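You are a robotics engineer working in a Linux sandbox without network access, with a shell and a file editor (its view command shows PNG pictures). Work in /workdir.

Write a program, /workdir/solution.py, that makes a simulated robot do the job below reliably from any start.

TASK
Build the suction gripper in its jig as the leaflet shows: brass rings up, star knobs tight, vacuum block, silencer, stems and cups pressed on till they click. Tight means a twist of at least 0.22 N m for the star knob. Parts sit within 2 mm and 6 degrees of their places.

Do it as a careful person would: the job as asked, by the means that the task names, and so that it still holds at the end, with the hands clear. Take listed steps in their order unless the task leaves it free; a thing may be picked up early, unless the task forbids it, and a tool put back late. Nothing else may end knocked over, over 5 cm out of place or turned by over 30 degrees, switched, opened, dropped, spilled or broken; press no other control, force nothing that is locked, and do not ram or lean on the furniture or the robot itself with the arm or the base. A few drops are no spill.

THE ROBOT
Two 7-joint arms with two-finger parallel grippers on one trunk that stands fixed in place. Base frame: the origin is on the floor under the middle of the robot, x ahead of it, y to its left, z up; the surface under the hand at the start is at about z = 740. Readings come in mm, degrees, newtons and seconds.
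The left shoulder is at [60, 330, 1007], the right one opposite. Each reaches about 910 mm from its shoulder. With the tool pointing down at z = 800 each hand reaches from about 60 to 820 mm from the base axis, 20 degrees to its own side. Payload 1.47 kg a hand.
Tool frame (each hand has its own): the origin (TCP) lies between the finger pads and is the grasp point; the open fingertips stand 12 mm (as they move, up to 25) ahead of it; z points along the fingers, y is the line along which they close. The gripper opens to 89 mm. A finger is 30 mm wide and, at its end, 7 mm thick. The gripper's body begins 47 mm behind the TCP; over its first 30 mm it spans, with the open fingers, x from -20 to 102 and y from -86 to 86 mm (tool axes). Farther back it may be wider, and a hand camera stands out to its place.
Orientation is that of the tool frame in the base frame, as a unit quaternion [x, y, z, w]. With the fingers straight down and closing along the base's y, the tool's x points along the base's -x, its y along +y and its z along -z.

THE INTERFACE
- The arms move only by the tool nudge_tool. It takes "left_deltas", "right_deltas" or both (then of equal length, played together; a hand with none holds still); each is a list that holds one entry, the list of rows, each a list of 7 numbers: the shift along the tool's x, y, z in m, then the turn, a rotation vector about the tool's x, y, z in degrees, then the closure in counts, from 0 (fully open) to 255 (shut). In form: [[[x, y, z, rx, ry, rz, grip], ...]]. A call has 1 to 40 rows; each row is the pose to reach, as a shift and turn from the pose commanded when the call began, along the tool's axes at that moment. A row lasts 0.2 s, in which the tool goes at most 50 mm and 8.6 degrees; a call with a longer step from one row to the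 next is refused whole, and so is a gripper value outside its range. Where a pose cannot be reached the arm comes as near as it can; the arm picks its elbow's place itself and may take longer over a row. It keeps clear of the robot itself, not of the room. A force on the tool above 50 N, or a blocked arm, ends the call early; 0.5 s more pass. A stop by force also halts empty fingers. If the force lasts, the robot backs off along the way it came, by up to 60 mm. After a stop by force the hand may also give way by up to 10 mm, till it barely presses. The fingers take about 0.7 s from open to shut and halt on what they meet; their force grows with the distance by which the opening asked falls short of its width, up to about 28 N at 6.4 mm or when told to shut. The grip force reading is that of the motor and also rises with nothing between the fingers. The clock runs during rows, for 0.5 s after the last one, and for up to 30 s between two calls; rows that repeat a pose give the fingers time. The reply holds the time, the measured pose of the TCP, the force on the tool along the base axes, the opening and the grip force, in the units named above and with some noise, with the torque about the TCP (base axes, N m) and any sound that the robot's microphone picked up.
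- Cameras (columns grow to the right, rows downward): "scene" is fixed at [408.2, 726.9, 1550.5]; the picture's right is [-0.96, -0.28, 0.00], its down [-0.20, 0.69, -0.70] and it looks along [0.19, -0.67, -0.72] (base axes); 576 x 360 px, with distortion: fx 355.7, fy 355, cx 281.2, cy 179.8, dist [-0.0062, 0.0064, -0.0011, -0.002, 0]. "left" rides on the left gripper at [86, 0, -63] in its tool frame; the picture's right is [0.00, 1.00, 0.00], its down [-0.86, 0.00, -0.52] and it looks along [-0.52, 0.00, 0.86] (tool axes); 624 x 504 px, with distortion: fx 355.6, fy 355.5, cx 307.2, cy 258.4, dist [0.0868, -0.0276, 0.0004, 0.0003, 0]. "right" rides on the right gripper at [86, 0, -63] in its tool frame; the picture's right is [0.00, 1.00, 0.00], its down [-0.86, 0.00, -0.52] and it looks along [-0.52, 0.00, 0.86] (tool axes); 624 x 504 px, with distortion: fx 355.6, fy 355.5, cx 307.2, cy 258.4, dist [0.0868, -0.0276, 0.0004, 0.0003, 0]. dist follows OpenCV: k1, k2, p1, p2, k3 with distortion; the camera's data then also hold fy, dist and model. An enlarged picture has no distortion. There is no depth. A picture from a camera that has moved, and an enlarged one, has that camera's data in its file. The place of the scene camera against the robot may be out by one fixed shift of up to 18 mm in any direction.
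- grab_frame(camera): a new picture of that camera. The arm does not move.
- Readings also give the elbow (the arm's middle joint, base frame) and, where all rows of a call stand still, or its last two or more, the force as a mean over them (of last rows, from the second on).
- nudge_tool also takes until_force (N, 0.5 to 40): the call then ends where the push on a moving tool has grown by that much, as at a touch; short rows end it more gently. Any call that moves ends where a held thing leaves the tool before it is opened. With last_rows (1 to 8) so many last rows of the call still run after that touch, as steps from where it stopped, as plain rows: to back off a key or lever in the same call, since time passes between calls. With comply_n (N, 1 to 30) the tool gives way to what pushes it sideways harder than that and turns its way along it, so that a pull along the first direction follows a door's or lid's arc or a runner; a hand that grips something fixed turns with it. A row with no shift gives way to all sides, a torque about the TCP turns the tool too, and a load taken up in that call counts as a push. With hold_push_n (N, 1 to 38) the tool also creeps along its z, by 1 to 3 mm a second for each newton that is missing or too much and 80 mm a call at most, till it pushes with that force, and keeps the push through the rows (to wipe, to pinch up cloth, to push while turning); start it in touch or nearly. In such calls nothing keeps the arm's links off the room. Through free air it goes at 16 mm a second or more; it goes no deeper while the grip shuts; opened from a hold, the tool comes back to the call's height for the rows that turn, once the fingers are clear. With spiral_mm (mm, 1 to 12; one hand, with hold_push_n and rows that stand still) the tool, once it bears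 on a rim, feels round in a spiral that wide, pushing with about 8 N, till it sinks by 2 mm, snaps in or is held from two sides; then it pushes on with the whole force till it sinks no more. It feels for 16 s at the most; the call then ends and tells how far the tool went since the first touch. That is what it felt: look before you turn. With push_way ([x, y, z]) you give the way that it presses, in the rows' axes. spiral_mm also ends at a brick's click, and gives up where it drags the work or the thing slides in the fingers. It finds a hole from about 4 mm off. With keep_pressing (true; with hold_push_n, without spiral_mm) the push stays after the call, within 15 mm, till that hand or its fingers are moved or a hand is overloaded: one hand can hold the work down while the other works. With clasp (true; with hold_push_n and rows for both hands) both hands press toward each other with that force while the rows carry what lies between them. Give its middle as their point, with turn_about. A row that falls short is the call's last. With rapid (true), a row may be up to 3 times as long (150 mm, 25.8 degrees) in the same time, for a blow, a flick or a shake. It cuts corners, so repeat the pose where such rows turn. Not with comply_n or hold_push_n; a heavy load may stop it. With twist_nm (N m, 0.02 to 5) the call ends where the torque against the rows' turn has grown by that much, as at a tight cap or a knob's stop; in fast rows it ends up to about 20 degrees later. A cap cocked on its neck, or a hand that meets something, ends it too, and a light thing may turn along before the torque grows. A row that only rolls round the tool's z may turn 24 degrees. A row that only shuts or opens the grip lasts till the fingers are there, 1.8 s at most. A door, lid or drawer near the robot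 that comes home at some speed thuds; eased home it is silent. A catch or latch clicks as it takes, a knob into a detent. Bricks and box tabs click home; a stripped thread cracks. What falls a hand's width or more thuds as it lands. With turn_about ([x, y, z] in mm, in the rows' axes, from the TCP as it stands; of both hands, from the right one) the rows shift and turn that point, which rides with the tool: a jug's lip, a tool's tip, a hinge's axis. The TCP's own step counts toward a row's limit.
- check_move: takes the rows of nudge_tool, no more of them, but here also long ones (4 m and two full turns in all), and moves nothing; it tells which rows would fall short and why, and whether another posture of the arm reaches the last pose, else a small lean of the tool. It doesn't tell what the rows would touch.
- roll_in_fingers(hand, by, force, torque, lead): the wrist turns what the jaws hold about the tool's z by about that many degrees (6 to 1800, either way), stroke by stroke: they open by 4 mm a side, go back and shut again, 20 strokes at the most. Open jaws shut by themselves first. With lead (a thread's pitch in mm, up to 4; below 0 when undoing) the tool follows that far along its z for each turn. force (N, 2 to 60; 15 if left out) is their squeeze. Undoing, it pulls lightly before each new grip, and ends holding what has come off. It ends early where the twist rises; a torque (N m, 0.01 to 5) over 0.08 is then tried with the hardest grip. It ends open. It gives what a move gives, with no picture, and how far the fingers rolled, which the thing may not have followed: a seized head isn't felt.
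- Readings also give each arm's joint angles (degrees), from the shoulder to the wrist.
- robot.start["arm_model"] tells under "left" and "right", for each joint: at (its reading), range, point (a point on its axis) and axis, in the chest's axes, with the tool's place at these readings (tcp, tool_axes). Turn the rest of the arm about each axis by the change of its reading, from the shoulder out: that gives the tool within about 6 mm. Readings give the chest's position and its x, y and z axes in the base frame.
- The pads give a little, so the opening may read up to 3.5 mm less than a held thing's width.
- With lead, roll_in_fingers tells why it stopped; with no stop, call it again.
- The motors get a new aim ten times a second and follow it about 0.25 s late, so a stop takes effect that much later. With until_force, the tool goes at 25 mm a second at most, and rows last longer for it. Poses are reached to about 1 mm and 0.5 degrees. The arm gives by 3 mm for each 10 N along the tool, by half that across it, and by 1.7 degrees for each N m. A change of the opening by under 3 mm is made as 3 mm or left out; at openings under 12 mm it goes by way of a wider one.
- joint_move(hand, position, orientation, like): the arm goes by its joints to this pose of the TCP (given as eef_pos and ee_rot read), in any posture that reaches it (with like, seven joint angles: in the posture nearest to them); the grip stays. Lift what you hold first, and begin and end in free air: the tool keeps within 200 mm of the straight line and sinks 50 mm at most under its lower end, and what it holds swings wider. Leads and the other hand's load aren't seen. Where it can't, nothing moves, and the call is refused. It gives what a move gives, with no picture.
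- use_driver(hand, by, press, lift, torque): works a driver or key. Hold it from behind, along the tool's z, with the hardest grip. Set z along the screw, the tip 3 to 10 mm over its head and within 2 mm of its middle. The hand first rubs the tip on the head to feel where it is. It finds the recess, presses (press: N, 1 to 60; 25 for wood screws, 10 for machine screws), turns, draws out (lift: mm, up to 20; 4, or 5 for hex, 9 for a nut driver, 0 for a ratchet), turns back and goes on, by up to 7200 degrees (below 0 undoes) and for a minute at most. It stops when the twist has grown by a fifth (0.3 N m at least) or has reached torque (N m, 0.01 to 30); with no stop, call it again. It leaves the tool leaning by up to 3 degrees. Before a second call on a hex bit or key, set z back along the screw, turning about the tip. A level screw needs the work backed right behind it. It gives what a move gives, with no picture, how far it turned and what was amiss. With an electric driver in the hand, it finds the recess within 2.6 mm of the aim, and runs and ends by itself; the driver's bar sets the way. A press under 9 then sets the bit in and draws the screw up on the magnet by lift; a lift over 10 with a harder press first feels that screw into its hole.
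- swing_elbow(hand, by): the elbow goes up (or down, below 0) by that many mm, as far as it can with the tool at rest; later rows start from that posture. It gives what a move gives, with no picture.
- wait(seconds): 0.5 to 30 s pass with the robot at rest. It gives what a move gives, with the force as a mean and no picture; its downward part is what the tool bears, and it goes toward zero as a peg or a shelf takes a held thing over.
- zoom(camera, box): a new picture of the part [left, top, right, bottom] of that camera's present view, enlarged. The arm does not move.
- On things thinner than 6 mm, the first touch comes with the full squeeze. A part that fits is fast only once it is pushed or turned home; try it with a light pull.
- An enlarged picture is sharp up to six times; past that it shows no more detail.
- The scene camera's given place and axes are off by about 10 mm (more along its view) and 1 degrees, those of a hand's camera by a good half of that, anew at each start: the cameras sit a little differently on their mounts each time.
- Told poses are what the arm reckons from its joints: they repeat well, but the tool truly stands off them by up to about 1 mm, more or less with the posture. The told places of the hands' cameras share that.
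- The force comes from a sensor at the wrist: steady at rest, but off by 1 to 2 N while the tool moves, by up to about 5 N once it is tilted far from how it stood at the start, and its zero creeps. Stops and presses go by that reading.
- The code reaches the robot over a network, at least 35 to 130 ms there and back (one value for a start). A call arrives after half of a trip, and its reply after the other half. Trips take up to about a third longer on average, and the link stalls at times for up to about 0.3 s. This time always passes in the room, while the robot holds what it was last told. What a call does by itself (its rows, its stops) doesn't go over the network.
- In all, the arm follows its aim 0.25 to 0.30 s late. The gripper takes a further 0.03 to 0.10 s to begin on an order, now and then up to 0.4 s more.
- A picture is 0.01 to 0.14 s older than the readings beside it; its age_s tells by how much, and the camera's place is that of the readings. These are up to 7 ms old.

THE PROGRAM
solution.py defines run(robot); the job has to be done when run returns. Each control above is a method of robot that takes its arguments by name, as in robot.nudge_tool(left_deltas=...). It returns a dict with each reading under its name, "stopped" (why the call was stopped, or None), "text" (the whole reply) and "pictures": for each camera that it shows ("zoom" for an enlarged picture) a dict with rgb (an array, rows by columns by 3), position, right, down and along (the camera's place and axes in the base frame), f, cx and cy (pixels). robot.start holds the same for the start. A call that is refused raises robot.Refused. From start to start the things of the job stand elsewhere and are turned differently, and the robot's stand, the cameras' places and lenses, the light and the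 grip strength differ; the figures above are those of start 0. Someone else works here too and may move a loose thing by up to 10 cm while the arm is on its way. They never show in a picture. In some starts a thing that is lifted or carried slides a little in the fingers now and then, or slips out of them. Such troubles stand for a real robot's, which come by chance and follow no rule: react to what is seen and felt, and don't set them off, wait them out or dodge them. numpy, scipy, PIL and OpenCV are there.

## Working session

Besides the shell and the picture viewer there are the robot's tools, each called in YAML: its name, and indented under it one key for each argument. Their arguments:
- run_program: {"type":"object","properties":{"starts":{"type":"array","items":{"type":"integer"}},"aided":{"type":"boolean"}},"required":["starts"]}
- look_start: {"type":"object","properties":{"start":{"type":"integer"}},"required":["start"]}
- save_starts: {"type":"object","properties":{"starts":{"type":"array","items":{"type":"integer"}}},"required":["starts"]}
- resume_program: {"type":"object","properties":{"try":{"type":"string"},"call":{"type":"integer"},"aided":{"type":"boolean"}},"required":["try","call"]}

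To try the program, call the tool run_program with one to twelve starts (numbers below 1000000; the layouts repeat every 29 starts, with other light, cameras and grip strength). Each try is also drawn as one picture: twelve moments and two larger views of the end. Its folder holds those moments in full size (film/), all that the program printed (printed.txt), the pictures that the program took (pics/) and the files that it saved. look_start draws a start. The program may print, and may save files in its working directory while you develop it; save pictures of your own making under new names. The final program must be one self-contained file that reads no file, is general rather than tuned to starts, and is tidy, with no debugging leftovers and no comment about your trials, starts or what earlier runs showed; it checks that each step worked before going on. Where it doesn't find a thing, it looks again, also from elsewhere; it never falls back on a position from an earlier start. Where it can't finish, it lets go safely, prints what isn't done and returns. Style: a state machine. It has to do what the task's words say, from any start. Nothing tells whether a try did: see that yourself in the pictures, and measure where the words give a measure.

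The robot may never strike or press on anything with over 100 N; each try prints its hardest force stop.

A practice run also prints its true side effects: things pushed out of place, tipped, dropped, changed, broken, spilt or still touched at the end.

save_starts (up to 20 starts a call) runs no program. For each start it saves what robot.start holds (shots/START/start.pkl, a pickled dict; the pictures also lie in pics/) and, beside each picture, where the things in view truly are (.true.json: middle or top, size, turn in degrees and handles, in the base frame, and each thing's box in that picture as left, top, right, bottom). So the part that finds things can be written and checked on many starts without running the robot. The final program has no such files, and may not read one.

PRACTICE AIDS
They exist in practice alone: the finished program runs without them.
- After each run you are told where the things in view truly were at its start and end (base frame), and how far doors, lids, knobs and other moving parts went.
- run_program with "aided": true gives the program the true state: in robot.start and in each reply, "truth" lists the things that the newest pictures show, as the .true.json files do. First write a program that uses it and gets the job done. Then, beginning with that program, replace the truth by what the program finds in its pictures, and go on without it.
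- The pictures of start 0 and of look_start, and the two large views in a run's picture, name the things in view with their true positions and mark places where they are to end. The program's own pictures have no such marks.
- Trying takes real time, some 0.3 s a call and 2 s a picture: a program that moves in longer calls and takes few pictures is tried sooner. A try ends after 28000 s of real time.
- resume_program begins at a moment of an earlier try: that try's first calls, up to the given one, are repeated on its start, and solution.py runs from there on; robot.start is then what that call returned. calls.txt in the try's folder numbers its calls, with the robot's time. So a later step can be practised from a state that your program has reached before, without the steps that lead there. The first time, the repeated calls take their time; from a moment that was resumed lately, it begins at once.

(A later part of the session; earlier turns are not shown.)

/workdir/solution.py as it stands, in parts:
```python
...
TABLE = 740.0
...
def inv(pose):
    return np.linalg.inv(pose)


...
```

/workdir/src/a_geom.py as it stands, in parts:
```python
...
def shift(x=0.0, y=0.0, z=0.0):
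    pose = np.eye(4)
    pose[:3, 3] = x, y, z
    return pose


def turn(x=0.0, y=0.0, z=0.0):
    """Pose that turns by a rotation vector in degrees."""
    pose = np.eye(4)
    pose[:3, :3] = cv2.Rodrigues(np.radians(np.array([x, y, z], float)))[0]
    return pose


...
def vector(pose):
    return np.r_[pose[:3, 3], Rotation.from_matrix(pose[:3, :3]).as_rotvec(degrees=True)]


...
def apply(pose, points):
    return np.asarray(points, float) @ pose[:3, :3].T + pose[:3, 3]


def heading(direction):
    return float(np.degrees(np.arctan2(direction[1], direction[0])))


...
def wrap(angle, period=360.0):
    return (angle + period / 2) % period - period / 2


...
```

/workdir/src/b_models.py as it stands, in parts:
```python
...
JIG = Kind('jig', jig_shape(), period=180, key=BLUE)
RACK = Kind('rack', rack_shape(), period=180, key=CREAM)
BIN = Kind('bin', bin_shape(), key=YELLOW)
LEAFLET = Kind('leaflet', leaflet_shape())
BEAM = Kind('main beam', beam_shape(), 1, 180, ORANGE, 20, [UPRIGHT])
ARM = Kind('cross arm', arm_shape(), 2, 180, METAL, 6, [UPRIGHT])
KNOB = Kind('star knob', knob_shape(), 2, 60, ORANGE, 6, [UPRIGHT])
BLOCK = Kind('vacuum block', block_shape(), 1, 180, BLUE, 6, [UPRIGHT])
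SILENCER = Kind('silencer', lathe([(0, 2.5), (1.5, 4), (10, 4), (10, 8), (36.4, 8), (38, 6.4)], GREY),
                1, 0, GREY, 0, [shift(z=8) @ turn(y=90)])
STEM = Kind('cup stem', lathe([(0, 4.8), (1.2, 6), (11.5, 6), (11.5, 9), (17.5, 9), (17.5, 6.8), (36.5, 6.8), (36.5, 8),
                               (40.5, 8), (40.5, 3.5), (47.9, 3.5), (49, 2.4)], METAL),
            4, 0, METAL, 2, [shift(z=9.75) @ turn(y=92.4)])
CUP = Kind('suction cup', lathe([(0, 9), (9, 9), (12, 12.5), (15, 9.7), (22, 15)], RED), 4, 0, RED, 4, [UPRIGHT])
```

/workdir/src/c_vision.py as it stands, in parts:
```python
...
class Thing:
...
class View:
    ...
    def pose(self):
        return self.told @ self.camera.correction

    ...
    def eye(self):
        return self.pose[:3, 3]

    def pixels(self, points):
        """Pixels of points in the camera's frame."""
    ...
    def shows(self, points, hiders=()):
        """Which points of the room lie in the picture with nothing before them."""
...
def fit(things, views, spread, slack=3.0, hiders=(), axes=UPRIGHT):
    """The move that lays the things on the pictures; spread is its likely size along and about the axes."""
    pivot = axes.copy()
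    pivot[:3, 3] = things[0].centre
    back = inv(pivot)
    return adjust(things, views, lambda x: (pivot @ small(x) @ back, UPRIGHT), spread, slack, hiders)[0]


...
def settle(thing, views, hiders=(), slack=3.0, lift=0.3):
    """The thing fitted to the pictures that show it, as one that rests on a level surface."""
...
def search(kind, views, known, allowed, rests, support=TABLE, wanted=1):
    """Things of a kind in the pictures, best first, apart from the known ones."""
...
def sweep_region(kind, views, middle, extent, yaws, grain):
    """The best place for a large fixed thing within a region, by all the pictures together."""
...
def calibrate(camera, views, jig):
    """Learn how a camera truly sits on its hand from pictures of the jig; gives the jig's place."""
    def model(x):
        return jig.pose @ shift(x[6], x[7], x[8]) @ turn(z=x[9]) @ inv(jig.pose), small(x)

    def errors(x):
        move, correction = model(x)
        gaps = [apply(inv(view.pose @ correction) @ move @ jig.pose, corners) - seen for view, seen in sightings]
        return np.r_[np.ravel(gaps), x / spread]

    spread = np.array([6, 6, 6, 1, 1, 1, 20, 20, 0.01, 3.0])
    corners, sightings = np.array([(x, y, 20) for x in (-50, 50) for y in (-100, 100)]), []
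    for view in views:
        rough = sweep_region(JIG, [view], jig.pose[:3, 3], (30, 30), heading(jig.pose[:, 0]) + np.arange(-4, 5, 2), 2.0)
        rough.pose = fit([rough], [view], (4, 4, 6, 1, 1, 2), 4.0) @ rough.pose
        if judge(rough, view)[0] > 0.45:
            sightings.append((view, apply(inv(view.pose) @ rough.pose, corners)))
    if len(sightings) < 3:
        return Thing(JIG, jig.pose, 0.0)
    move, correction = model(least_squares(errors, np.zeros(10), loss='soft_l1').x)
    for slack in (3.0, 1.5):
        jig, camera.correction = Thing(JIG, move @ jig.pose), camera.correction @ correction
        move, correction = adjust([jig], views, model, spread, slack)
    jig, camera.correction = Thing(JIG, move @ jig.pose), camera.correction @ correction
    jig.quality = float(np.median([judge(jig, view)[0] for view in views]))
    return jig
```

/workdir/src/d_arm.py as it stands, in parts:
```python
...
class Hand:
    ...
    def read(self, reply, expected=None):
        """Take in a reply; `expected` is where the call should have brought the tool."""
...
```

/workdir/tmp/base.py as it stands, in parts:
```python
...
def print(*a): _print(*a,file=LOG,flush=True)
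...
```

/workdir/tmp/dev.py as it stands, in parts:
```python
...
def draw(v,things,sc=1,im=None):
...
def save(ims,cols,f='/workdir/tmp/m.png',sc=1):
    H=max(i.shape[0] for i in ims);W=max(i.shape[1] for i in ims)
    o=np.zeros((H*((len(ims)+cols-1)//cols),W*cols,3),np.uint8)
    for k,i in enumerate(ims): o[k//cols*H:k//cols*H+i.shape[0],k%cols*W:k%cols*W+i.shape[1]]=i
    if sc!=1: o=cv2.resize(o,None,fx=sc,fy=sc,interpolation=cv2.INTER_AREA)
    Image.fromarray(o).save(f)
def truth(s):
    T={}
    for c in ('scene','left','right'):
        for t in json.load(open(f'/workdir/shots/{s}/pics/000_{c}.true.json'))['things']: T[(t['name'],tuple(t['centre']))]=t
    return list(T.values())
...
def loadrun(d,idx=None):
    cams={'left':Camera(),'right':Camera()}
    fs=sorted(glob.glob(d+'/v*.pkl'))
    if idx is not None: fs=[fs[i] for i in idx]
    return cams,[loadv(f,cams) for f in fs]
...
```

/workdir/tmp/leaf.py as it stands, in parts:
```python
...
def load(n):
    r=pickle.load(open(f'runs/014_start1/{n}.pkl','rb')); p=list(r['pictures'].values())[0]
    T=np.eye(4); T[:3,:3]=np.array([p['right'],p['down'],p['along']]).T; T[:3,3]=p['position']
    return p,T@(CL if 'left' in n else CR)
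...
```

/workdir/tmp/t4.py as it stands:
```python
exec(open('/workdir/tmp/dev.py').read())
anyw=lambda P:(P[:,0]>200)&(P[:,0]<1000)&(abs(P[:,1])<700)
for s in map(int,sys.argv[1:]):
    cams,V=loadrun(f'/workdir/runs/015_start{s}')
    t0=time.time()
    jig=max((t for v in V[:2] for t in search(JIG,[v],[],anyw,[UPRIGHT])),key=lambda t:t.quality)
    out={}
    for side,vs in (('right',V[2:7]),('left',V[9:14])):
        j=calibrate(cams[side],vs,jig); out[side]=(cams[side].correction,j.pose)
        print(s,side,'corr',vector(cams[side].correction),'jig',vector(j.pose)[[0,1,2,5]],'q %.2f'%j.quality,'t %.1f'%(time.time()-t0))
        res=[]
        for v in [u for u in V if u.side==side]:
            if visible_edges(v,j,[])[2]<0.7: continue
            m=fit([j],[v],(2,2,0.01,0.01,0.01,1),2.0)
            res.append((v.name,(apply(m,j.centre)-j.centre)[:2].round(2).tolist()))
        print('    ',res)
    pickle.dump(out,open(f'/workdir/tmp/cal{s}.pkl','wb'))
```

```bash
cd /workdir; cat >> tmp/dev.py <<'EOF'
def survey(s):
    cams,V=loadrun(f'/workdir/runs/015_start{s}')
    c=pickle.load(open(f'/workdir/tmp/cal{s}.pkl','rb'))
    for k in c: cams[k].correction=c[k][0]
    return cams,V,Thing(JIG,c['right'][1])
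EOF
cat > tmp/t5.py <<'EOF'
exec(open('/workdir/tmp/dev.py').read())
ims=[]
for s in (0,1,3,6):
    cams,V,jig=survey(s); J=jig.pose[:3,3]
    O=[V[i] for i in (6,7,8,13,14,15)]
    t0=time.time()
    rack=sweep_region(RACK,O[:3],J+[50,-270,0],(60,60),np.arange(-6,7,2),2.0); rack=settle(rack,O,[jig]); t1=time.time()
    b=sweep_region(BIN,O[:3],J+[320,-450,0],(100,100),np.arange(-20,21,4),4.0); b=settle(b,O,[jig],5); t2=time.time()
    l=sweep_region(LEAFLET,O,J+[220,-80,0],(140,200),np.arange(-16,17,2),4.0); lq=l.quality; l=settle(l,O,[jig],5); t3=time.time()
    print(s,[(t.kind.name,(vector(t.pose)-np.r_[J,0,0,0])[[0,1,5]].round(1).tolist(),round(t.quality,2)) for t in (rack,b,l)],round(lq,2),t1-t0,t2-t1,t3-t2)
    for i in (7,8,13): ims.append(draw(V[i],[jig,rack,b,l]))
save(ims,3,sc=0.85)
EOF
python3 tmp/t5.py
```

```text
0 [('rack', [50.1, -269.8, -0.2], 0.46), ('bin', [315.2, -441.2, 4.0], 0.0), ('leaflet', [216.0, 26.0, -2.0], 0.0)] 0.44 0.8391249179840088 0.39745283126831055 1.9790594577789307
1 [('rack', [50.1, -269.8, 0.1], 0.63), ('bin', [315.2, -434.4, 8.0], 0.0), ('leaflet', [182.0, 100.8, 0.0], 0.0)] 0.57 0.78582763671875 0.4675290584564209 1.9961967468261719
3 [('rack', [49.8, -269.9, -0.1], 0.48), ('bin', [315.2, -434.4, 8.0], 0.0), ('leaflet', [202.4, -123.6, 4.0], 0.0)] 0.44 0.7546451091766357 0.4286315441131592 2.2004172801971436
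6 [('rack', [50.0, -270.1, 0.0], 0.45), ('bin', [315.2, -441.2, 4.0], 0.0), ('leaflet', [148.1, -88.2, 0.4], 0.43)] 0.87 0.7654902935028076 0.4203176498413086 2.282729148864746
```

View /workdir/tmp/m.png

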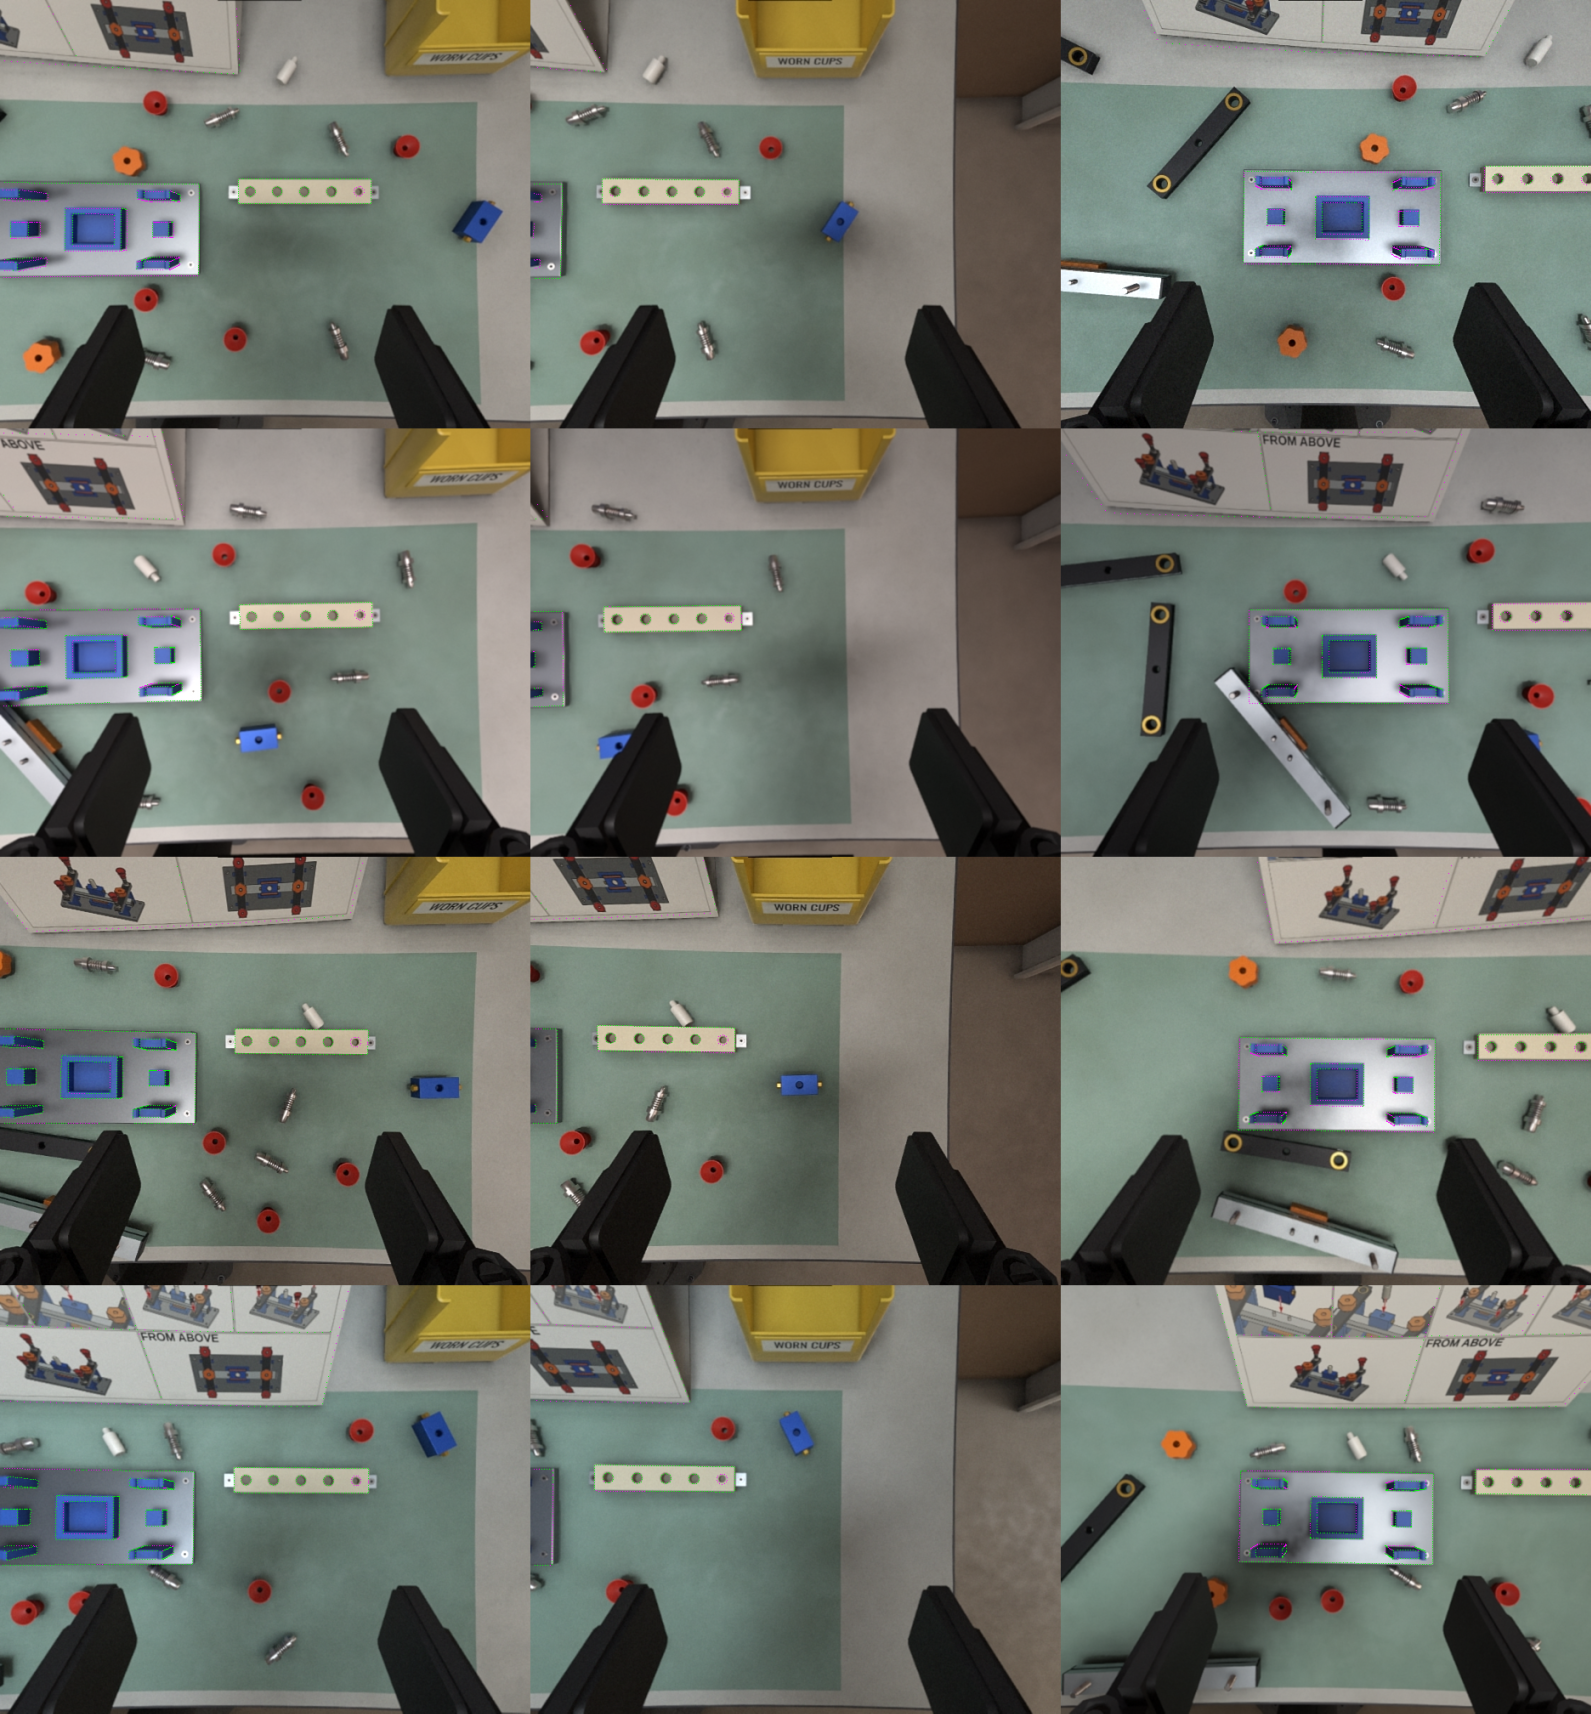

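```bash
cd /workdir; python3 - <<'EOF'
import re
s=open('src/c_vision.py').read()
s=s.replace("""    spread = np.array([6, 6, 6, 1, 1, 1, 20, 20, 0.01, 3.0])
""","""    spread = np.array([6, 6, 6, 1, 1, 1, 20, 20, 3.0])
    jig = Thing(JIG, shift(*jig.pose[:2, 3], TABLE) @ turn(z=wrap(heading(jig.pose[:, 0]), 180)))
""")
s=s.replace("jig.pose @ shift(x[6], x[7], x[8]) @ turn(z=x[9]) @ inv(jig.pose)","jig.pose @ shift(x[6], x[7]) @ turn(z=x[8]) @ inv(jig.pose)")
s=s.replace("np.zeros(10), loss","np.zeros(9), loss")
open('src/c_vision.py','w').write(s)
EOF
python3 tmp/t4.py 0 1 2 3 4 > tmp/o1 & python3 tmp/t4.py 5 6 7 8 9 > tmp/o2; wait
cat > tmp/t6.py <<'EOF'
exec(open('/workdir/tmp/dev.py').read())
NAMES={k.name:k for k in (BEAM,ARM,KNOB,BLOCK,SILENCER,STEM,CUP)}
for s in map(int,sys.argv[1:]):
    cams,V,jig=survey(s); J=jig.pose[:3,3]
    O=[V[i] for i in (6,7,8,13,14,15)]
    rack=Thing(RACK,shift(50,-270)@jig.pose)
    l=sweep_region(LEAFLET,O,J+[220,-80,0],(140,200),np.arange(-16,17,2),4.0)
    b=Thing(BIN,shift(320,-450)@jig.pose)
    known=[jig,rack,b,l]
    allowed=lambda P:(P[:,0]>J[0]-250)&(P[:,0]<J[0]+330)&(abs(P[:,1]-J[1])<620)
    T=truth(s)
    for k in (BEAM,KNOB,BLOCK,CUP,ARM,SILENCER,STEM):
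        t0=time.time()
        f=search(k,O,known,allowed,k.rests,wanted=k.count)
        tr=np.array([t['centre'] for t in T if t['name']==k.name]).reshape(-1,3)
        print(s,k.name,len(tr),'%.1fs'%(time.time()-t0),' '.join('%.2f/%.1f'%(t.quality,np.linalg.norm(tr-t.centre,axis=1).min() if len(tr) else -1)+(' |' if i==k.count-1 else '') for i,t in enumerate(f[:k.count+2])),flush=True)
        known+=f[:k.count]
    pickle.dump([(t.kind.name,t.pose,t.quality) for t in known],open(f'/workdir/tmp/found{s}.pkl','wb'))
EOF
python3 tmp/t6.py 0 1 2 3 4 > tmp/o1 2>&1 & python3 tmp/t6.py 5 6 7 8 9 > tmp/o2 2>&1; wait; cat tmp/o1 tmp/o2
```

```text
0 main beam 1 7.9s 0.75/2.0 |
0 star knob 2 0.7s 0.79/0.8 0.74/0.7 |
0 vacuum block 1 3.1s 0.83/1.3 |
0 suction cup 4 0.7s 0.74/0.7 0.73/0.7 0.73/1.0 0.72/1.1 | 0.29/8.2 0.24/11.1
0 cross arm 2 12.0s 0.87/2.2 0.83/2.9 | 0.50/62.9 0.26/59.6
0 silencer 1 9.9s 0.63/1.4 | 0.49/370.3 0.38/109.2
0 cup stem 4 20.3s 0.53/1.1 0.53/0.8 0.51/1.8 0.45/2.6 | 0.32/393.2
1 main beam 1 7.1s 0.81/1.4 |
1 star knob 2 0.4s 0.80/0.8 0.74/1.2 |
1 vacuum block 1 2.8s 0.95/0.8 |
1 suction cup 4 0.9s 0.70/0.6 0.66/0.7 0.60/1.5 0.54/0.8 | 0.26/6.6 0.20/11.7
1 cross arm 2 11.6s 0.91/1.1 0.68/0.6 | 0.32/53.7 0.27/63.0
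1 silencer 1 10.2s 0.67/0.3 | 0.56/150.9
1 cup stem 4 17.8s 0.63/0.7 0.62/1.4 0.46/2.3 0.33/3.6 |
2 main beam 1 8.9s 0.67/1.5 |
2 star knob 2 0.5s 0.86/1.7 0.80/2.2 |
2 vacuum block 1 3.1s 0.89/1.7 |
2 suction cup 4 1.0s 0.82/1.2 0.69/1.6 0.67/0.9 0.67/2.2 | 0.31/7.7 0.24/11.6
2 cross arm 2 10.7s 0.69/1.8 0.67/1.8 | 0.33/239.1 0.19/279.5
2 silencer 1 8.0s 0.79/1.4 | 0.43/248.5 0.25/502.8
2 cup stem 4 19.5s 0.52/0.8 0.36/277.1 0.33/1.7 0.31/295.9 | 0.26/499.7
3 main beam 1 8.9s 0.72/0.8 |
3 star knob 2 0.8s 0.74/0.9 0.73/1.4 |
3 vacuum block 1 3.2s 0.97/0.8 |
3 suction cup 4 0.8s 0.88/0.7 0.85/1.2 0.80/1.0 0.80/0.7 | 0.39/8.6 0.30/12.3
3 cross arm 2 10.5s 0.91/1.8 0.85/1.3 | 0.16/156.5
3 silencer 1 8.9s 0.69/0.3 | 0.56/203.3 0.50/295.4
3 cup stem 4 17.8s 0.72/0.9 0.62/1.0 0.35/104.1 0.33/142.7 |
4 main beam 1 8.2s 0.77/1.8 |
4 star knob 2 0.8s 0.90/1.1 0.79/1.5 |
4 vacuum block 1 3.8s 0.79/0.9 |
4 suction cup 4 0.7s 0.85/1.2 0.78/1.3 0.71/1.6 0.69/0.6 | 0.35/8.5 0.29/10.7
4 cross arm 2 10.7s 0.94/2.2 0.92/1.4 | 0.29/62.4
4 silencer 1 8.9s 0.66/0.6 | 0.54/98.6 0.46/105.3
4 cup stem 4 17.5s 0.58/0.7 0.56/0.9 0.56/1.1
5 main beam 1 6.6s 0.75/0.6 |
5 star knob 2 0.5s 0.89/0.6 0.83/0.4 |
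5 vacuum block 1 3.2s 0.83/0.6 |
5 suction cup 4 0.5s 0.84/1.3 0.79/0.5 0.78/0.9 0.77/1.3 | 0.37/9.0 0.26/9.4
5 cross arm 2 7.8s 0.89/0.6 0.86/0.9 | 0.28/53.6 0.19/170.8
5 silencer 1 9.1s 0.71/0.7 | 0.50/342.4 0.46/151.4
5 cup stem 4 19.2s 0.72/1.7 0.59/1.0 0.56/0.6 0.43/4.6 | 0.26/74.6 0.22/539.8
6 main beam 1 7.5s 0.80/0.1 |
6 star knob 2 0.6s 0.77/0.5 0.74/0.5 |
6 vacuum block 1 3.3s 0.82/0.7 |
6 suction cup 4 0.9s 0.72/0.7 0.72/0.5 0.66/0.6 0.57/1.8 | 0.24/9.3 0.23/10.5
6 cross arm 2 10.6s 0.73/0.5 0.73/0.4 | 0.16/54.7 0.00/214.7
6 silencer 1 10.4s 0.65/0.5 | 0.50/189.4 0.36/119.5
6 cup stem 4 20.3s 0.66/0.6 0.59/0.7 0.54/0.4 0.16/265.4 | 0.16/244.6 0.15/375.4
7 main beam 1 9.2s 0.84/0.4 |
7 star knob 2 0.8s 0.77/0.3 0.69/0.7 | 0.00/366.1
7 vacuum block 1 3.3s 0.75/0.8 |
7 suction cup 4 1.0s 0.68/1.4 0.65/0.4 0.58/2.0 0.57/1.1 | 0.28/9.4 0.21/6.9
7 cross arm 2 11.3s 0.94/0.6 0.87/0.6 | 0.37/60.5 0.34/54.1
7 silencer 1 10.9s 0.68/1.9 | 0.41/270.3 0.33/813.4
7 cup stem 4 19.8s 0.64/1.2 0.61/0.9 0.56/1.1 0.55/0.7 | 0.33/250.1 0.32/576.0
8 main beam 1 6.7s 0.82/0.7 | 0.08/339.7 0.07/540.9
8 star knob 2 0.6s 0.73/2.1 0.70/0.6 |
8 vacuum block 1 2.9s 0.75/1.3 |
8 suction cup 4 0.9s 0.79/2.4 0.76/0.7 0.75/0.5 0.74/0.8 | 0.42/7.1 0.24/5.8
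8 cross arm 2 12.0s 0.81/1.1 0.79/2.5 | 0.39/53.4 0.20/70.0
8 silencer 1 9.6s 0.55/2.0 | 0.52/130.3 0.48/114.6
8 cup stem 4 18.8s 0.60/2.7 0.59/1.2 0.56/1.9 0.51/1.8 |
9 main beam 1 8.5s 0.73/1.1 | 0.21/352.9
9 star knob 2 0.8s 0.89/0.8 0.87/0.6 | 0.21/14.0
9 vacuum block 1 4.7s 0.98/2.3 |
9 suction cup 4 1.2s 0.73/1.4 0.72/3.2 0.68/1.8 0.66/0.8 | 0.25/9.1 0.25/7.5
9 cross arm 2 11.4s 0.79/1.4 0.71/0.8 | 0.23/53.4
9 silencer 1 9.4s 0.63/306.7 | 0.55/2.5 0.51/223.8
9 cup stem 4 19.2s 0.73/3.0 0.60/1.5 0.51/2.9 0.40/146.9 |
```

```bash
cd /workdir; cat > tmp/t7.py <<'EOF'
exec(open('/workdir/tmp/dev.py').read())
K={k.name:k for k in (BEAM,ARM,KNOB,BLOCK,SILENCER,STEM,CUP,JIG,RACK,BIN,LEAFLET)}
ims=[]
for s in (2,3,4,6,9):
    cams,V,jig=survey(s); O=[V[i] for i in (6,7,8,13,14,15)]
    F=[Thing(K[n],p,q) for n,p,q in pickle.load(open(f'/workdir/tmp/found{s}.pkl','rb'))]
    for t in truth(s):
        if t['name'] in('cup stem','silencer'):
            c=np.array(t['centre'])
            d=min(np.linalg.norm(f.centre-c) for f in F if f.kind.name==t['name'])
            if d>5:
                vs=sorted([v for v in O if v.shows(c[None])[0]],key=lambda v:np.linalg.norm(v.eye-c))[:3]
                print(s,t['name'],c-jig.pose[:3,3],[v.name for v in vs])
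                for v in (vs+vs+vs)[:3]:
                    u=v.pixels(apply(inv(v.pose),c)).astype(int)
                    im=cv2.copyMakeBorder(draw(v,F,4),200,200,200,200,0)
                    ims.append(im[4*u[1]+50:4*u[1]+350,4*u[0]+50:4*u[0]+350])
save(ims,6,sc=0.8)
EOF
python3 tmp/t7.py
```

```text
2 cup stem [-117.37 -205.85    9.  ] ['v007']
2 cup stem [-196.37 -197.85    9.  ] ['v007']
3 cup stem [-157.87 -155.4     9.  ] ['v007']
3 cup stem [-113.87 -232.4     9.  ] ['v007']
4 cup stem [-156.73 -215.39    9.  ] ['v007']
6 cup stem [-170.8  -246.34    9.  ] ['v007']
9 cup stem [71.92 56.38  9.  ] ['v006', 'v013', 'v014']
9 silencer [  18.92 -242.62    8.  ] ['v007', 'v008', 'v006']
```

View /workdir/tmp/m.png

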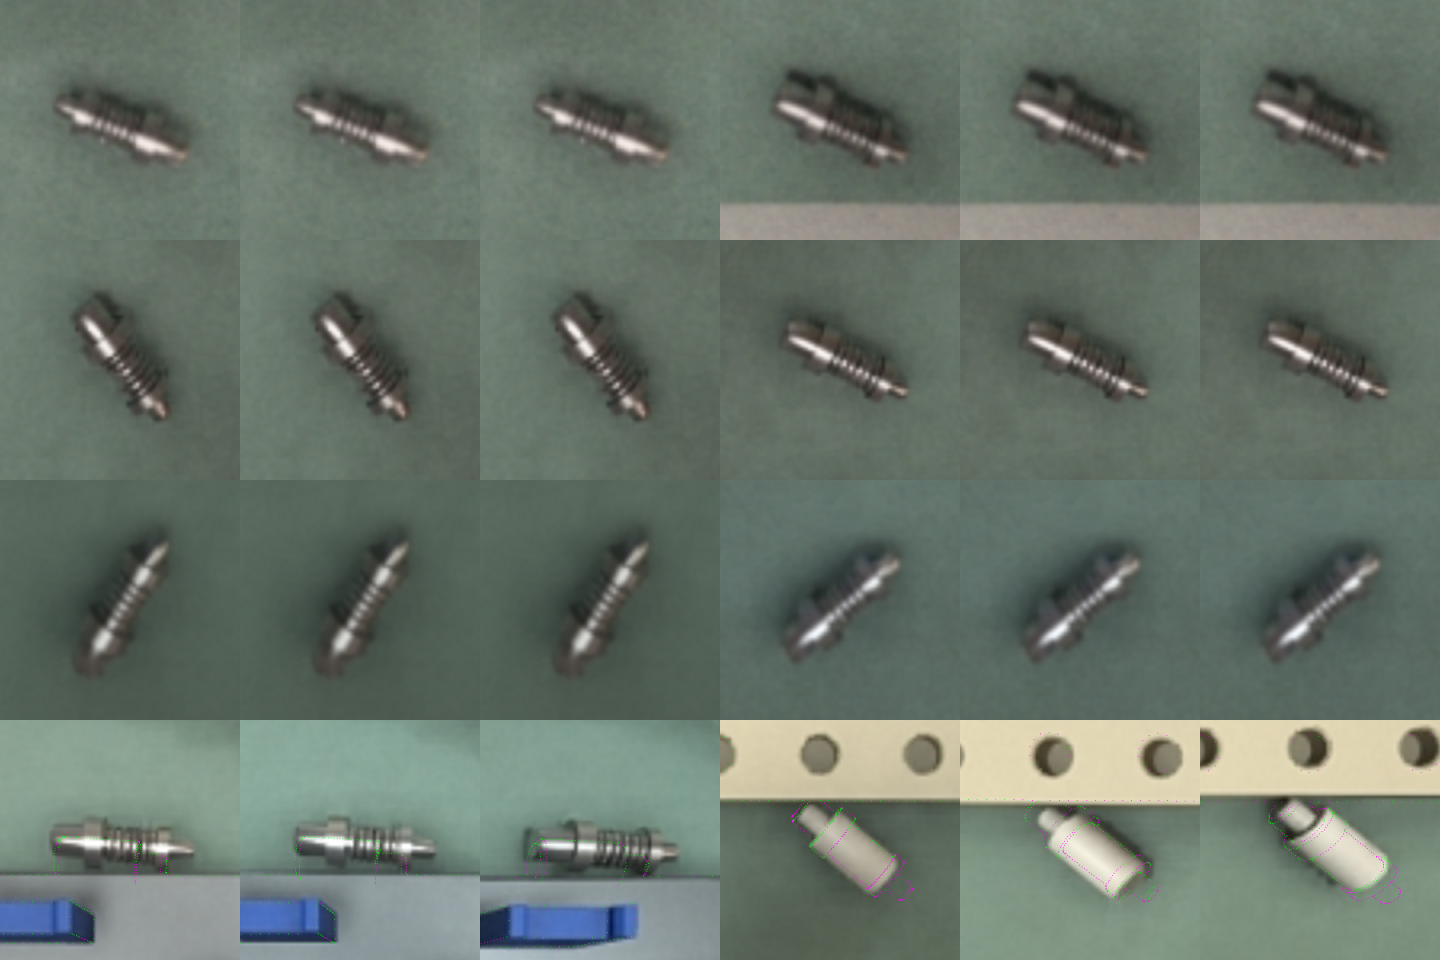

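```bash
cd /workdir; cat tmp/e3.py tmp/e5.py tmp/e_lib.py; ls runs; cat runs/009_start1/printed.txt | tail -32 | cut -c1-420
```

```text
def run(robot):
    R=Arm(robot,'right')
    J=np.array([469.5,50,0.])
    for O,hd in ((np.array([602.6,-350.9,749.5]),-168.85),(np.array([438.36,-302.21,749.5]),94.2)):
        p,Rt,gp,gR=lying(O,hd,0,26,18,1.5)
        R.go(p+[0,0,170],Rt); R.go(p+[0,0,60],Rt,g=G(32))
        R.go(p,Rt,step=15); grip(R,0,4); trn(robot,R,'stem',O)
        for k in range(3):
            r=R.go(p+[0,0,30],Rt,step=10); trn(robot,R,'stem',O)
            if r['stopped']: break
            if k==0: zoomat(R,f'stem_heldz{hd:.0f}',R.p+[0,0,-18],70)
            r=R.go(p+[0,0,130],Rt,step=20); trn(robot,R,'stem',O)
            if r['stopped']: break
            r=R.go(p,Rt,step=20); trn(robot,R,'stem',O)
            if r['stopped']: break
            grip(R,32); trn(robot,R,'stem',O); grip(R,0,4)
        R.go(p+[0,0,170],Rt,g=G(32))
    robot.wait(seconds=.5)
import cv2
def take(robot,A,name):
    r=robot.grab_frame(camera=A.side); p=r['pictures'][A.side]
    pickle.dump(dict(pictures={A.side:p},truth=r.get('truth'),tool=(A.p,A.R,A.op,A.q),side=A.side,joints={k:A.last[k+'_joint angles'] for k in ('left','right')}),open(name+'.pkl','wb'))
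    return p
def blue(p):
    im=p['rgb'].astype(float); m=(im[...,2]>1.7*im[...,0]+5)&(im[...,2]>1.25*im[...,1])
    v,u=np.nonzero(m); d=np.array(p['along'])+((u-p['cx'])/p['f'])[:,None]*p['right']+((v-p['cy'])/p['f'])[:,None]*np.array(p['down'])
    X=np.array(p['position'])+d*((772-p['position'][2])/d[:,2])[:,None]
    return X[(X[:,0]>380)&(X[:,0]<730)&(abs(X[:,1])<250)]
def run(robot):
    L=Arm(robot,'left'); R=Arm(robot,'right')
    Rt=Rz(180)@Ry(31.15)@DOWN
    B=[]
    for A,pts in ((R,[(700,-20),(700,-330),(420,-330)]),(L,[(420,20),(700,330),(420,330)])):
        if A is R:
            L.jump(np.array([420,330,1150.])-Rt@CAM,Rt)
        for i,c in enumerate(pts):
            A.jump(np.array([*c,1150.])-Rt@CAM,Rt)
            p=take(robot,A,f'survey_{A.side}{i}'); B.append(blue(p))
        if A is R: R.jump(np.array([330,-430,1150.])-Rt@CAM,Rt)
    B=np.vstack(B); J=np.array([np.median(B[:,0]),np.median(B[:,1]),0])
    for _ in range(5):
        k=(abs(B[:,0]-J[0])<65)&(abs(B[:,1]-J[1])<130); J[:2]=(np.percentile(B[k,:2],3,axis=0)+np.percentile(B[k,:2],97,axis=0))/2
    print('jig',J)
    for A in (L,R):
        out=unit((J-SH[A.side])*[1,1,0]); z=out*np.sin(np.radians(15))-UP*np.cos(np.radians(15)); x=unit(out-z*(out@z))
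        T0=np.array([x,np.cross(z,x),z]).T; p=J+[0,0,740]-z*210
        A.jump(p,T0@Rz(-135))
        for i in range(4):
            if i:
                A.sync(robot.nudge_tool(**{A.side+'_deltas':[[[0,0,0,0,0,22.5*k,0] for k in (1,2,3,4,4)]]})); A.show(A.last,'roll')
            take(robot,A,f'calib_{A.side}{i}')
        if A is L: L.jump(np.array([330,430,1150.])-Rt@CAM,Rt)
def trn(robot,A,name,near):
    r=robot.grab_frame(camera=A.side)
    for t in r['truth'] if isinstance(r['truth'],list) else r['truth']['things']:
        if name in t['name'] and np.hypot(t['centre'][0]-near[0],t['centre'][1]-near[1])<70: print('   truth',t['name'],t['centre'],t['yaw'],t['tilt'],t['foot_top_z'])
def lying(O,hd,alpha,uT,w,clear=1.0):
    """uT: place of the tip's middle along the axis"""
    u=np.array([np.cos(np.radians(hd)),np.sin(np.radians(hd)),0]); a=np.radians(alpha)
    z=-UP*np.cos(a)-u*np.sin(a); x=u*np.cos(a)-UP*np.sin(a)
    Rt=np.array([x,np.cross(z,x),z]).T
    A=np.array([O[0],O[1],740+clear+15*abs(np.sin(a))])+u*uT
    p=A-tipz(w)*z
    Rs=np.array([UP*-1,np.cross(u,-UP),u]).T
    return p,Rt,Rs.T@(p-O),Rs.T@Rt
def press(robot,R,X,name,w=0,yaw=-90):
    R.go([X[0],X[1],X[2]+25+30],Rz(yaw)@DOWN,g=G(w),step=25,hold=3); R.go([X[0],X[1],X[2]+25+5],step=15)
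    down(R,14,step=2,until_force=4); trn(robot,R,name,X)
    for f in (8,14,20,26,32,38):
        r=raw(R,[(0,0,0)]*4,f'push{f}',hold_push_n=f)
        if 'snap' in r['text'] or 'click' in r['text']: break
    trn(robot,R,name,X)
    R.rel([0,0,60],step=20); trn(robot,R,name,X)
003_start3
004_start1
005_start1
006_start1
007_start1
008_start1
009_start1
010_start1
011_start1
012_start1
013_start1
014_start0
014_start1
014_start2
015_start0
015_start1
015_start2
015_start3
015_start4
015_start5
015_start6
015_start7
015_start8
015_start9
```

```bash
cd /workdir; grep -h -i -E "roll|twist" runs/00[6-9]*/printed.txt | cut -c1-520 | tail -12; echo; grep -h -E "push[0-9]|snap" runs/01[0-3]*/printed.txt | cut -c1-330 | tail -24; grep -h -n "roll_in" runs/009_start1/calls.txt | cut -c1-250
```

```text
67:67 143.6 s roll_in_fingers
69:69 188.4 s roll_in_fingers
71:71 242.0 s roll_in_fingers
72:72 264.1 s roll_in_fingers
```

```bash
cd /workdir; ls runs/008_start1 runs/009_start1 runs/011_start1| head -60; wc runs/0*/printed.txt | head -20; grep -l -i "roll" runs/*/printed.txt; sed -n 55,140p runs/009_start1/calls.txt | tr '\n' ';' | cut -c1-1500
```

```text
runs/008_start1:
calls.txt
film
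film.png
hold_arm0.pkl
hold_arm0.png
hold_arm1.pkl
hold_arm1.png
hold_beam.pkl
hold_beam.png
hold_knob.pkl
hold_knob.png
knob_over.pkl
knob_over.png
log.txt
over_jig.pkl
over_jig.png
over_stud0.pkl
over_stud0.png
over_stud1.pkl
over_stud1.png
pics
printed.txt
solution.py

runs/009_start1:
arm_a.pkl
arm_a.png
arm_b.pkl
arm_b.png
arm_c.pkl
arm_c.png
block_0.pkl
block_0.png
block_1.pkl
block_1.png
block_2.pkl
block_2.png
calls.txt
cup_0.pkl
cup_0.png
cup_1.pkl
cup_1.png
cup_2.pkl
cup_2.png
film
film.png
jigR110.pkl
jigR110.png
jigR20.pkl
jigR20.png
jigR200.pkl
jigR200.png
jigR290.pkl
jigR290.png
jigRfull.pkl
jigRfull.png
knob_0.pkl
knob_0.png
knob_1.pkl
   10   230  1526 runs/003_start3/printed.txt
   22   174  1390 runs/004_start1/printed.txt
    1    40   207 runs/005_start1/printed.txt
   20   763  4123 runs/006_start1/printed.txt
   54  1956  8428 runs/007_start1/printed.txt
    0     0     0 runs/008_start1/printed.txt
    0     0     0 runs/009_start1/printed.txt
    0     0     0 runs/010_start1/printed.txt
    0     0     0 runs/011_start1/printed.txt
    0     0     0 runs/012_start1/printed.txt
   16    72   788 runs/013_start1/printed.txt
    0     0     0 runs/014_start0/printed.txt
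    0     0     0 runs/014_start1/printed.txt
    0     0     0 runs/014_start2/printed.txt
    0     0     0 runs/015_start0/printed.txt
    0     0     0 runs/015_start1/printed.txt
    0     0     0 runs/015_start2/printed.txt
    0     0     0 runs/015_start3/printed.txt
    0     0     0 runs/015_start4/printed.txt
    0     0     0 runs/015_start5/printed.txt
55 74.4 s nudge_tool;56 74.5 s grab_frame;57 77.2 s nudge_tool;58 79.3 s nudge_tool;59 81.2 s nudge_tool;60 83.3 s nudge_tool;61 83.4 s grab_frame;62 86.5 s nudge_tool;63 87.8 s nudge_tool;64 87.9 s grab_frame;65 90.3 s nudge_tool;66 90.4 s grab_frame;67 143.6 s roll_in_fingers;68 143.7 s grab_frame;69 188.4 s roll_in_fingers;70 188.5 s grab_frame;71 242.0 s roll_in_fingers;72 264.1 s roll_in_fingers;73 264.2 s grab_frame;74 265.7 s nudge_tool;75 267.7 s joint_move;76 269.0 s nudge_tool;77 269.1 s zoom;78 271.9 s joint_move;79 272.1 s zoom;80 274.9 s joint_move;81 275.0 s zoom;82 279.6 s joint_move;83 281.7 s nudge_tool;84 283.4 s nudge_tool;85 285.4 s nudge_tool;86 287.9 s nudge_tool;87 289.2 s nudge_tool;88 293.6 s nudge_tool;89 294.9 s nudge_tool;90 296.4 s nudge_tool;91 296.5 s grab_frame;92 301.1 s joint_move;93 301.2 s zoom;94 304.4 s joint_move;95 304.6 s zoom;96 307.6 s joint_move;97 307.7 s zoom;98 311.1 s joint_move;99 314.1 s joint_move;100 314.2 s zoom;101 317.9 s joint_move;102 318.0 s zoom;103 320.8 s joint_move;104 320.9 s zoom;105 323.8 s joint_move;106 323.9 s zoom;107 324.3 s grab_frame;108 330.2 s joint_move;109 330.3 s zoom;110 333.7 s joint_move;111 333.8 s zoom;112 336.1 s joint_move;113 336.2 s zoom;114 340.6 s joint_move;115 340.7 s zoom;116 345.5 s joint_move;117 345.6 s zoom;118 348.1 s joint_move;119 348.2 s zoom;120 351.6 s joint_move;121 351.7 s zoom;122 355.3 s joint_move;123 355.4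 s zoom;124 357.8 s joint_move;125 357.9 s zoom;126 362.2 s joint_
```

```bash
cd /workdir; grep -h -i -E -B3 -A1 "roll" runs/008_start1/log.txt | cut -c1-520 | tail -22; echo; grep -h -E "push[0-9]|snap" runs/01[0-2]*/log.txt | cut -c1-260 | tail -14
```

```text
90.3 l down [470.1 134.8 841.7]  F [1.2 0.1 0.6] T [-0.03  0.09  0.01] op 38.2 27.8 J [ 77  12 -52 130  15  43  14] sw -10 stopped in row 8 (left hand): the force on the tool changed by as much as was asked; the commanded pose now lies on the row's line, as far along as the tool got
   truth star knob [537.0, 489.0, 751.0] 61.0 0 [740.0, 762.0]
   truth star knob [470.0, 135.0, 820.0] 179.0 0 [809.0, 831.0]
143.6 l roll [469.8 135.1 839.4]  F [-0.5 -0.2 -0.3] T [ 0.04 -0.08  0.  ] op 56.9 0.1 J [ 33   8  -8 131   2  42  23] sw -1 fingers rolled: 720.0 strokes: 6
   truth star knob [537.0, 489.0, 751.0] 61.0 0 [740.0, 762.0]
   truth star knob [470.0, 135.0, 818.0] 179.0 0 [807.0, 829.0]
188.4 l roll [470.5 135.2 837.5]  F [0.1 0.1 0.1] T [ 0.    0.02 -0.01] op 56.9 0.0 J [   8    8   18  131   -3   41 -154] sw 3 fingers rolled: 720.0 strokes: 5
   truth star knob [537.0, 489.0, 751.0] 61.0 0 [740.0, 762.0]
   truth star knob [470.0, 135.0, 815.0] -180.0 0 [804.0, 826.0]
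242.0 l roll [469.1 135.3 836. ]  F [ 0.3 -0.1  0.6] T [0.03 0.03 0.  ] op 56.9 0.0 J [   2    9   23  131   -4   41 -153] sw 3 fingers rolled: 720.0 strokes: 5
   truth star knob [537.0, 489.0, 751.0] 61.0 0 [740.0, 762.0]

407.2 r push20 [470.6  51.4 840.1]  F [-6.6 -4.9 20.6] T [-0.35  0.21  0.  ] op 14.4 2.0 J [ 72  30 -33 104  20  52 -60] sw -16
409.3 r push26 [473.5  51.3 839. ]  F [-3.9 -4.  23.8] T [-0.41  0.09  0.03] op 14.8 1.5 J [ 71  30 -33 104  20  52 -60] sw -16 heard: snap
446.3 r push8 [399.2 -34.7 843.1]  F [-0.8  0.7  0.1] T [-0.1  -0.13  0.  ] op 0.0 23.0 J [ 77   8 -36 131   7  42 -54] sw -5
447.8 r push14 [398.6 -34.2 823.4]  F [-4.7  0.   8.1] T [-0.21 -0.1  -0.05] op 0.0 22.4 J [ 76  11 -35 132  10  39 -56] sw -6
449.2 r push20 [398.2 -33.9 822.5]  F [-11.1  -5.5  21.2] T [-0.33  0.   -0.1 ] op 0.0 22.5 J [ 76  11 -35 132  10  39 -56] sw -6
450.7 r push26 [398.1 -33.8 822.2]  F [-13.1  -7.4  26.7] T [-0.38  0.02 -0.12] op 0.0 22.4 J [ 76  11 -35 132  10  39 -56] sw -7
452.2 r push32 [398.  -33.8 822. ]  F [-14.9  -8.9  31.7] T [-0.42  0.05 -0.13] op 0.0 22.3 J [ 76  12 -34 132  10  39 -56] sw -7
453.7 r push38 [398.  -33.7 821.6]  F [-18.   -9.7  38.3] T [-0.47  0.09 -0.15] op 0.0 22.9 J [ 76  12 -34 132  11  39 -57] sw -7
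487.2 r push8 [399.1 -34.9 856.7]  F [-0.8  1.   0. ] T [-0.14 -0.13  0.  ] op 17.6 0.1 J [ 73   6 -32 130   4  44 -52] sw -3
488.7 r push14 [400.2 -33.7 842.3]  F [-2.3  0.5  7.5] T [-0.19 -0.11 -0.01] op 17.6 1.5 J [ 73   8 -32 131   6  42 -53] sw -4
490.2 r push20 [400.1 -33.5 839. ]  F [-5.9 -3.1 18.3] T [-0.21  0.06  0.03] op 18.7 3.1 J [ 72   9 -32 131   7  42 -54] sw -5
491.6 r push26 [400.2 -33.1 837.7]  F [-8.5 -5.7 25.7] T [-0.29  0.13  0.05] op 19.4 6.0 J [ 72   9 -31 131   7  42 -54] sw -5
493.1 r push32 [400.7 -32.9 836.9]  F [-10.   -7.4  31. ] T [-0.33  0.2   0.04] op 20.5 8.3 J [ 72   9 -31 131   7  42 -54] sw -5
495.2 r push38 [400.8 -32.4 835.4]  F [-11.1  -7.4  36.7] T [-0.31  0.31  0.11] op 20.9 9.8 J [ 72   9 -31 131   8  41 -55] sw -5
```

```bash
cd /workdir; cat > tmp/t8.py <<'EOF'
exec(open('/workdir/tmp/dev.py').read())
for s in (1,6): print([t for t in truth(s) if 'grip' in t['name']])
def rect(v,T,a,b,res=1.0):
    A,B=np.meshgrid(np.arange(a[0],a[1],res),np.arange(b[0],b[1],res))
    P=apply(T,np.stack([A,B,0*A],-1)); L=apply(inv(v.pose),P)
    return cv2.remap(v.rgb,v.pixels(L).astype(np.float32),None,cv2.INTER_LINEAR)
ims=[]
s=6
cams,V,jig=survey(s); J=jig.pose[:3,3]
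l=sweep_region(LEAFLET,V[2:],J+[220,-30,0],(140,200),np.arange(-16,17,2),4.0)
for k in range(2): l.pose=fit([l],V[2:],(5,5,.01,.01,.01,2),5,[jig])@l.pose
print(l.pose[:3,3],apply(l.pose,[96,0,132]),heading(l.pose[:,0]))
F=np.eye(4); F[:3,0]=[0,-1,0]; F[:3,1]=[-.5,0,-.866]; F[:3,2]=np.cross(F[:3,0],F[:3,1])
for i in (2,6,13,10): 
    im=rect(V[i],l.pose@F,(-250,250),(-330,30),0.8)
    for x in (-210,-100,0,100,210): im[::6,int((x+250)/.8)]=(255,0,255)
    for y in (0,100,188,276,303): im[int((330-y)/.8),::6]=(255,0,255)
    ims.append(im)
b=Thing(BIN,shift(320,-450)@jig.pose)
for i in (8,7):
    ims.append(draw(V[i],[b],2)[:450,300:925] if i==8 else draw(V[i],[b],2)[:450,623:])
save(ims,2)
EOF
python3 tmp/t8.py
```

```text
[{'name': 'gripper leaflet', 'centre': [748.0, 146.0, 873.0], 'size': [420.0, 193.0, 265.0], 'yaw': -92.0, 'tilt': 0, 'foot_top_z': [740.0, 1005.0], 'box': [400, 319, 637, 525]}]
[{'name': 'gripper leaflet', 'centre': [816.0, -137.0, 873.0], 'size': [420.0, 193.0, 265.0], 'yaw': -90.0, 'tilt': 0, 'foot_top_z': [740.0, 1005.0], 'box': [164, 381, 479, 520]}]
[ 718.47 -138.28  740.01] [ 814.47 -137.68  872.01] 0.357500769299013
```

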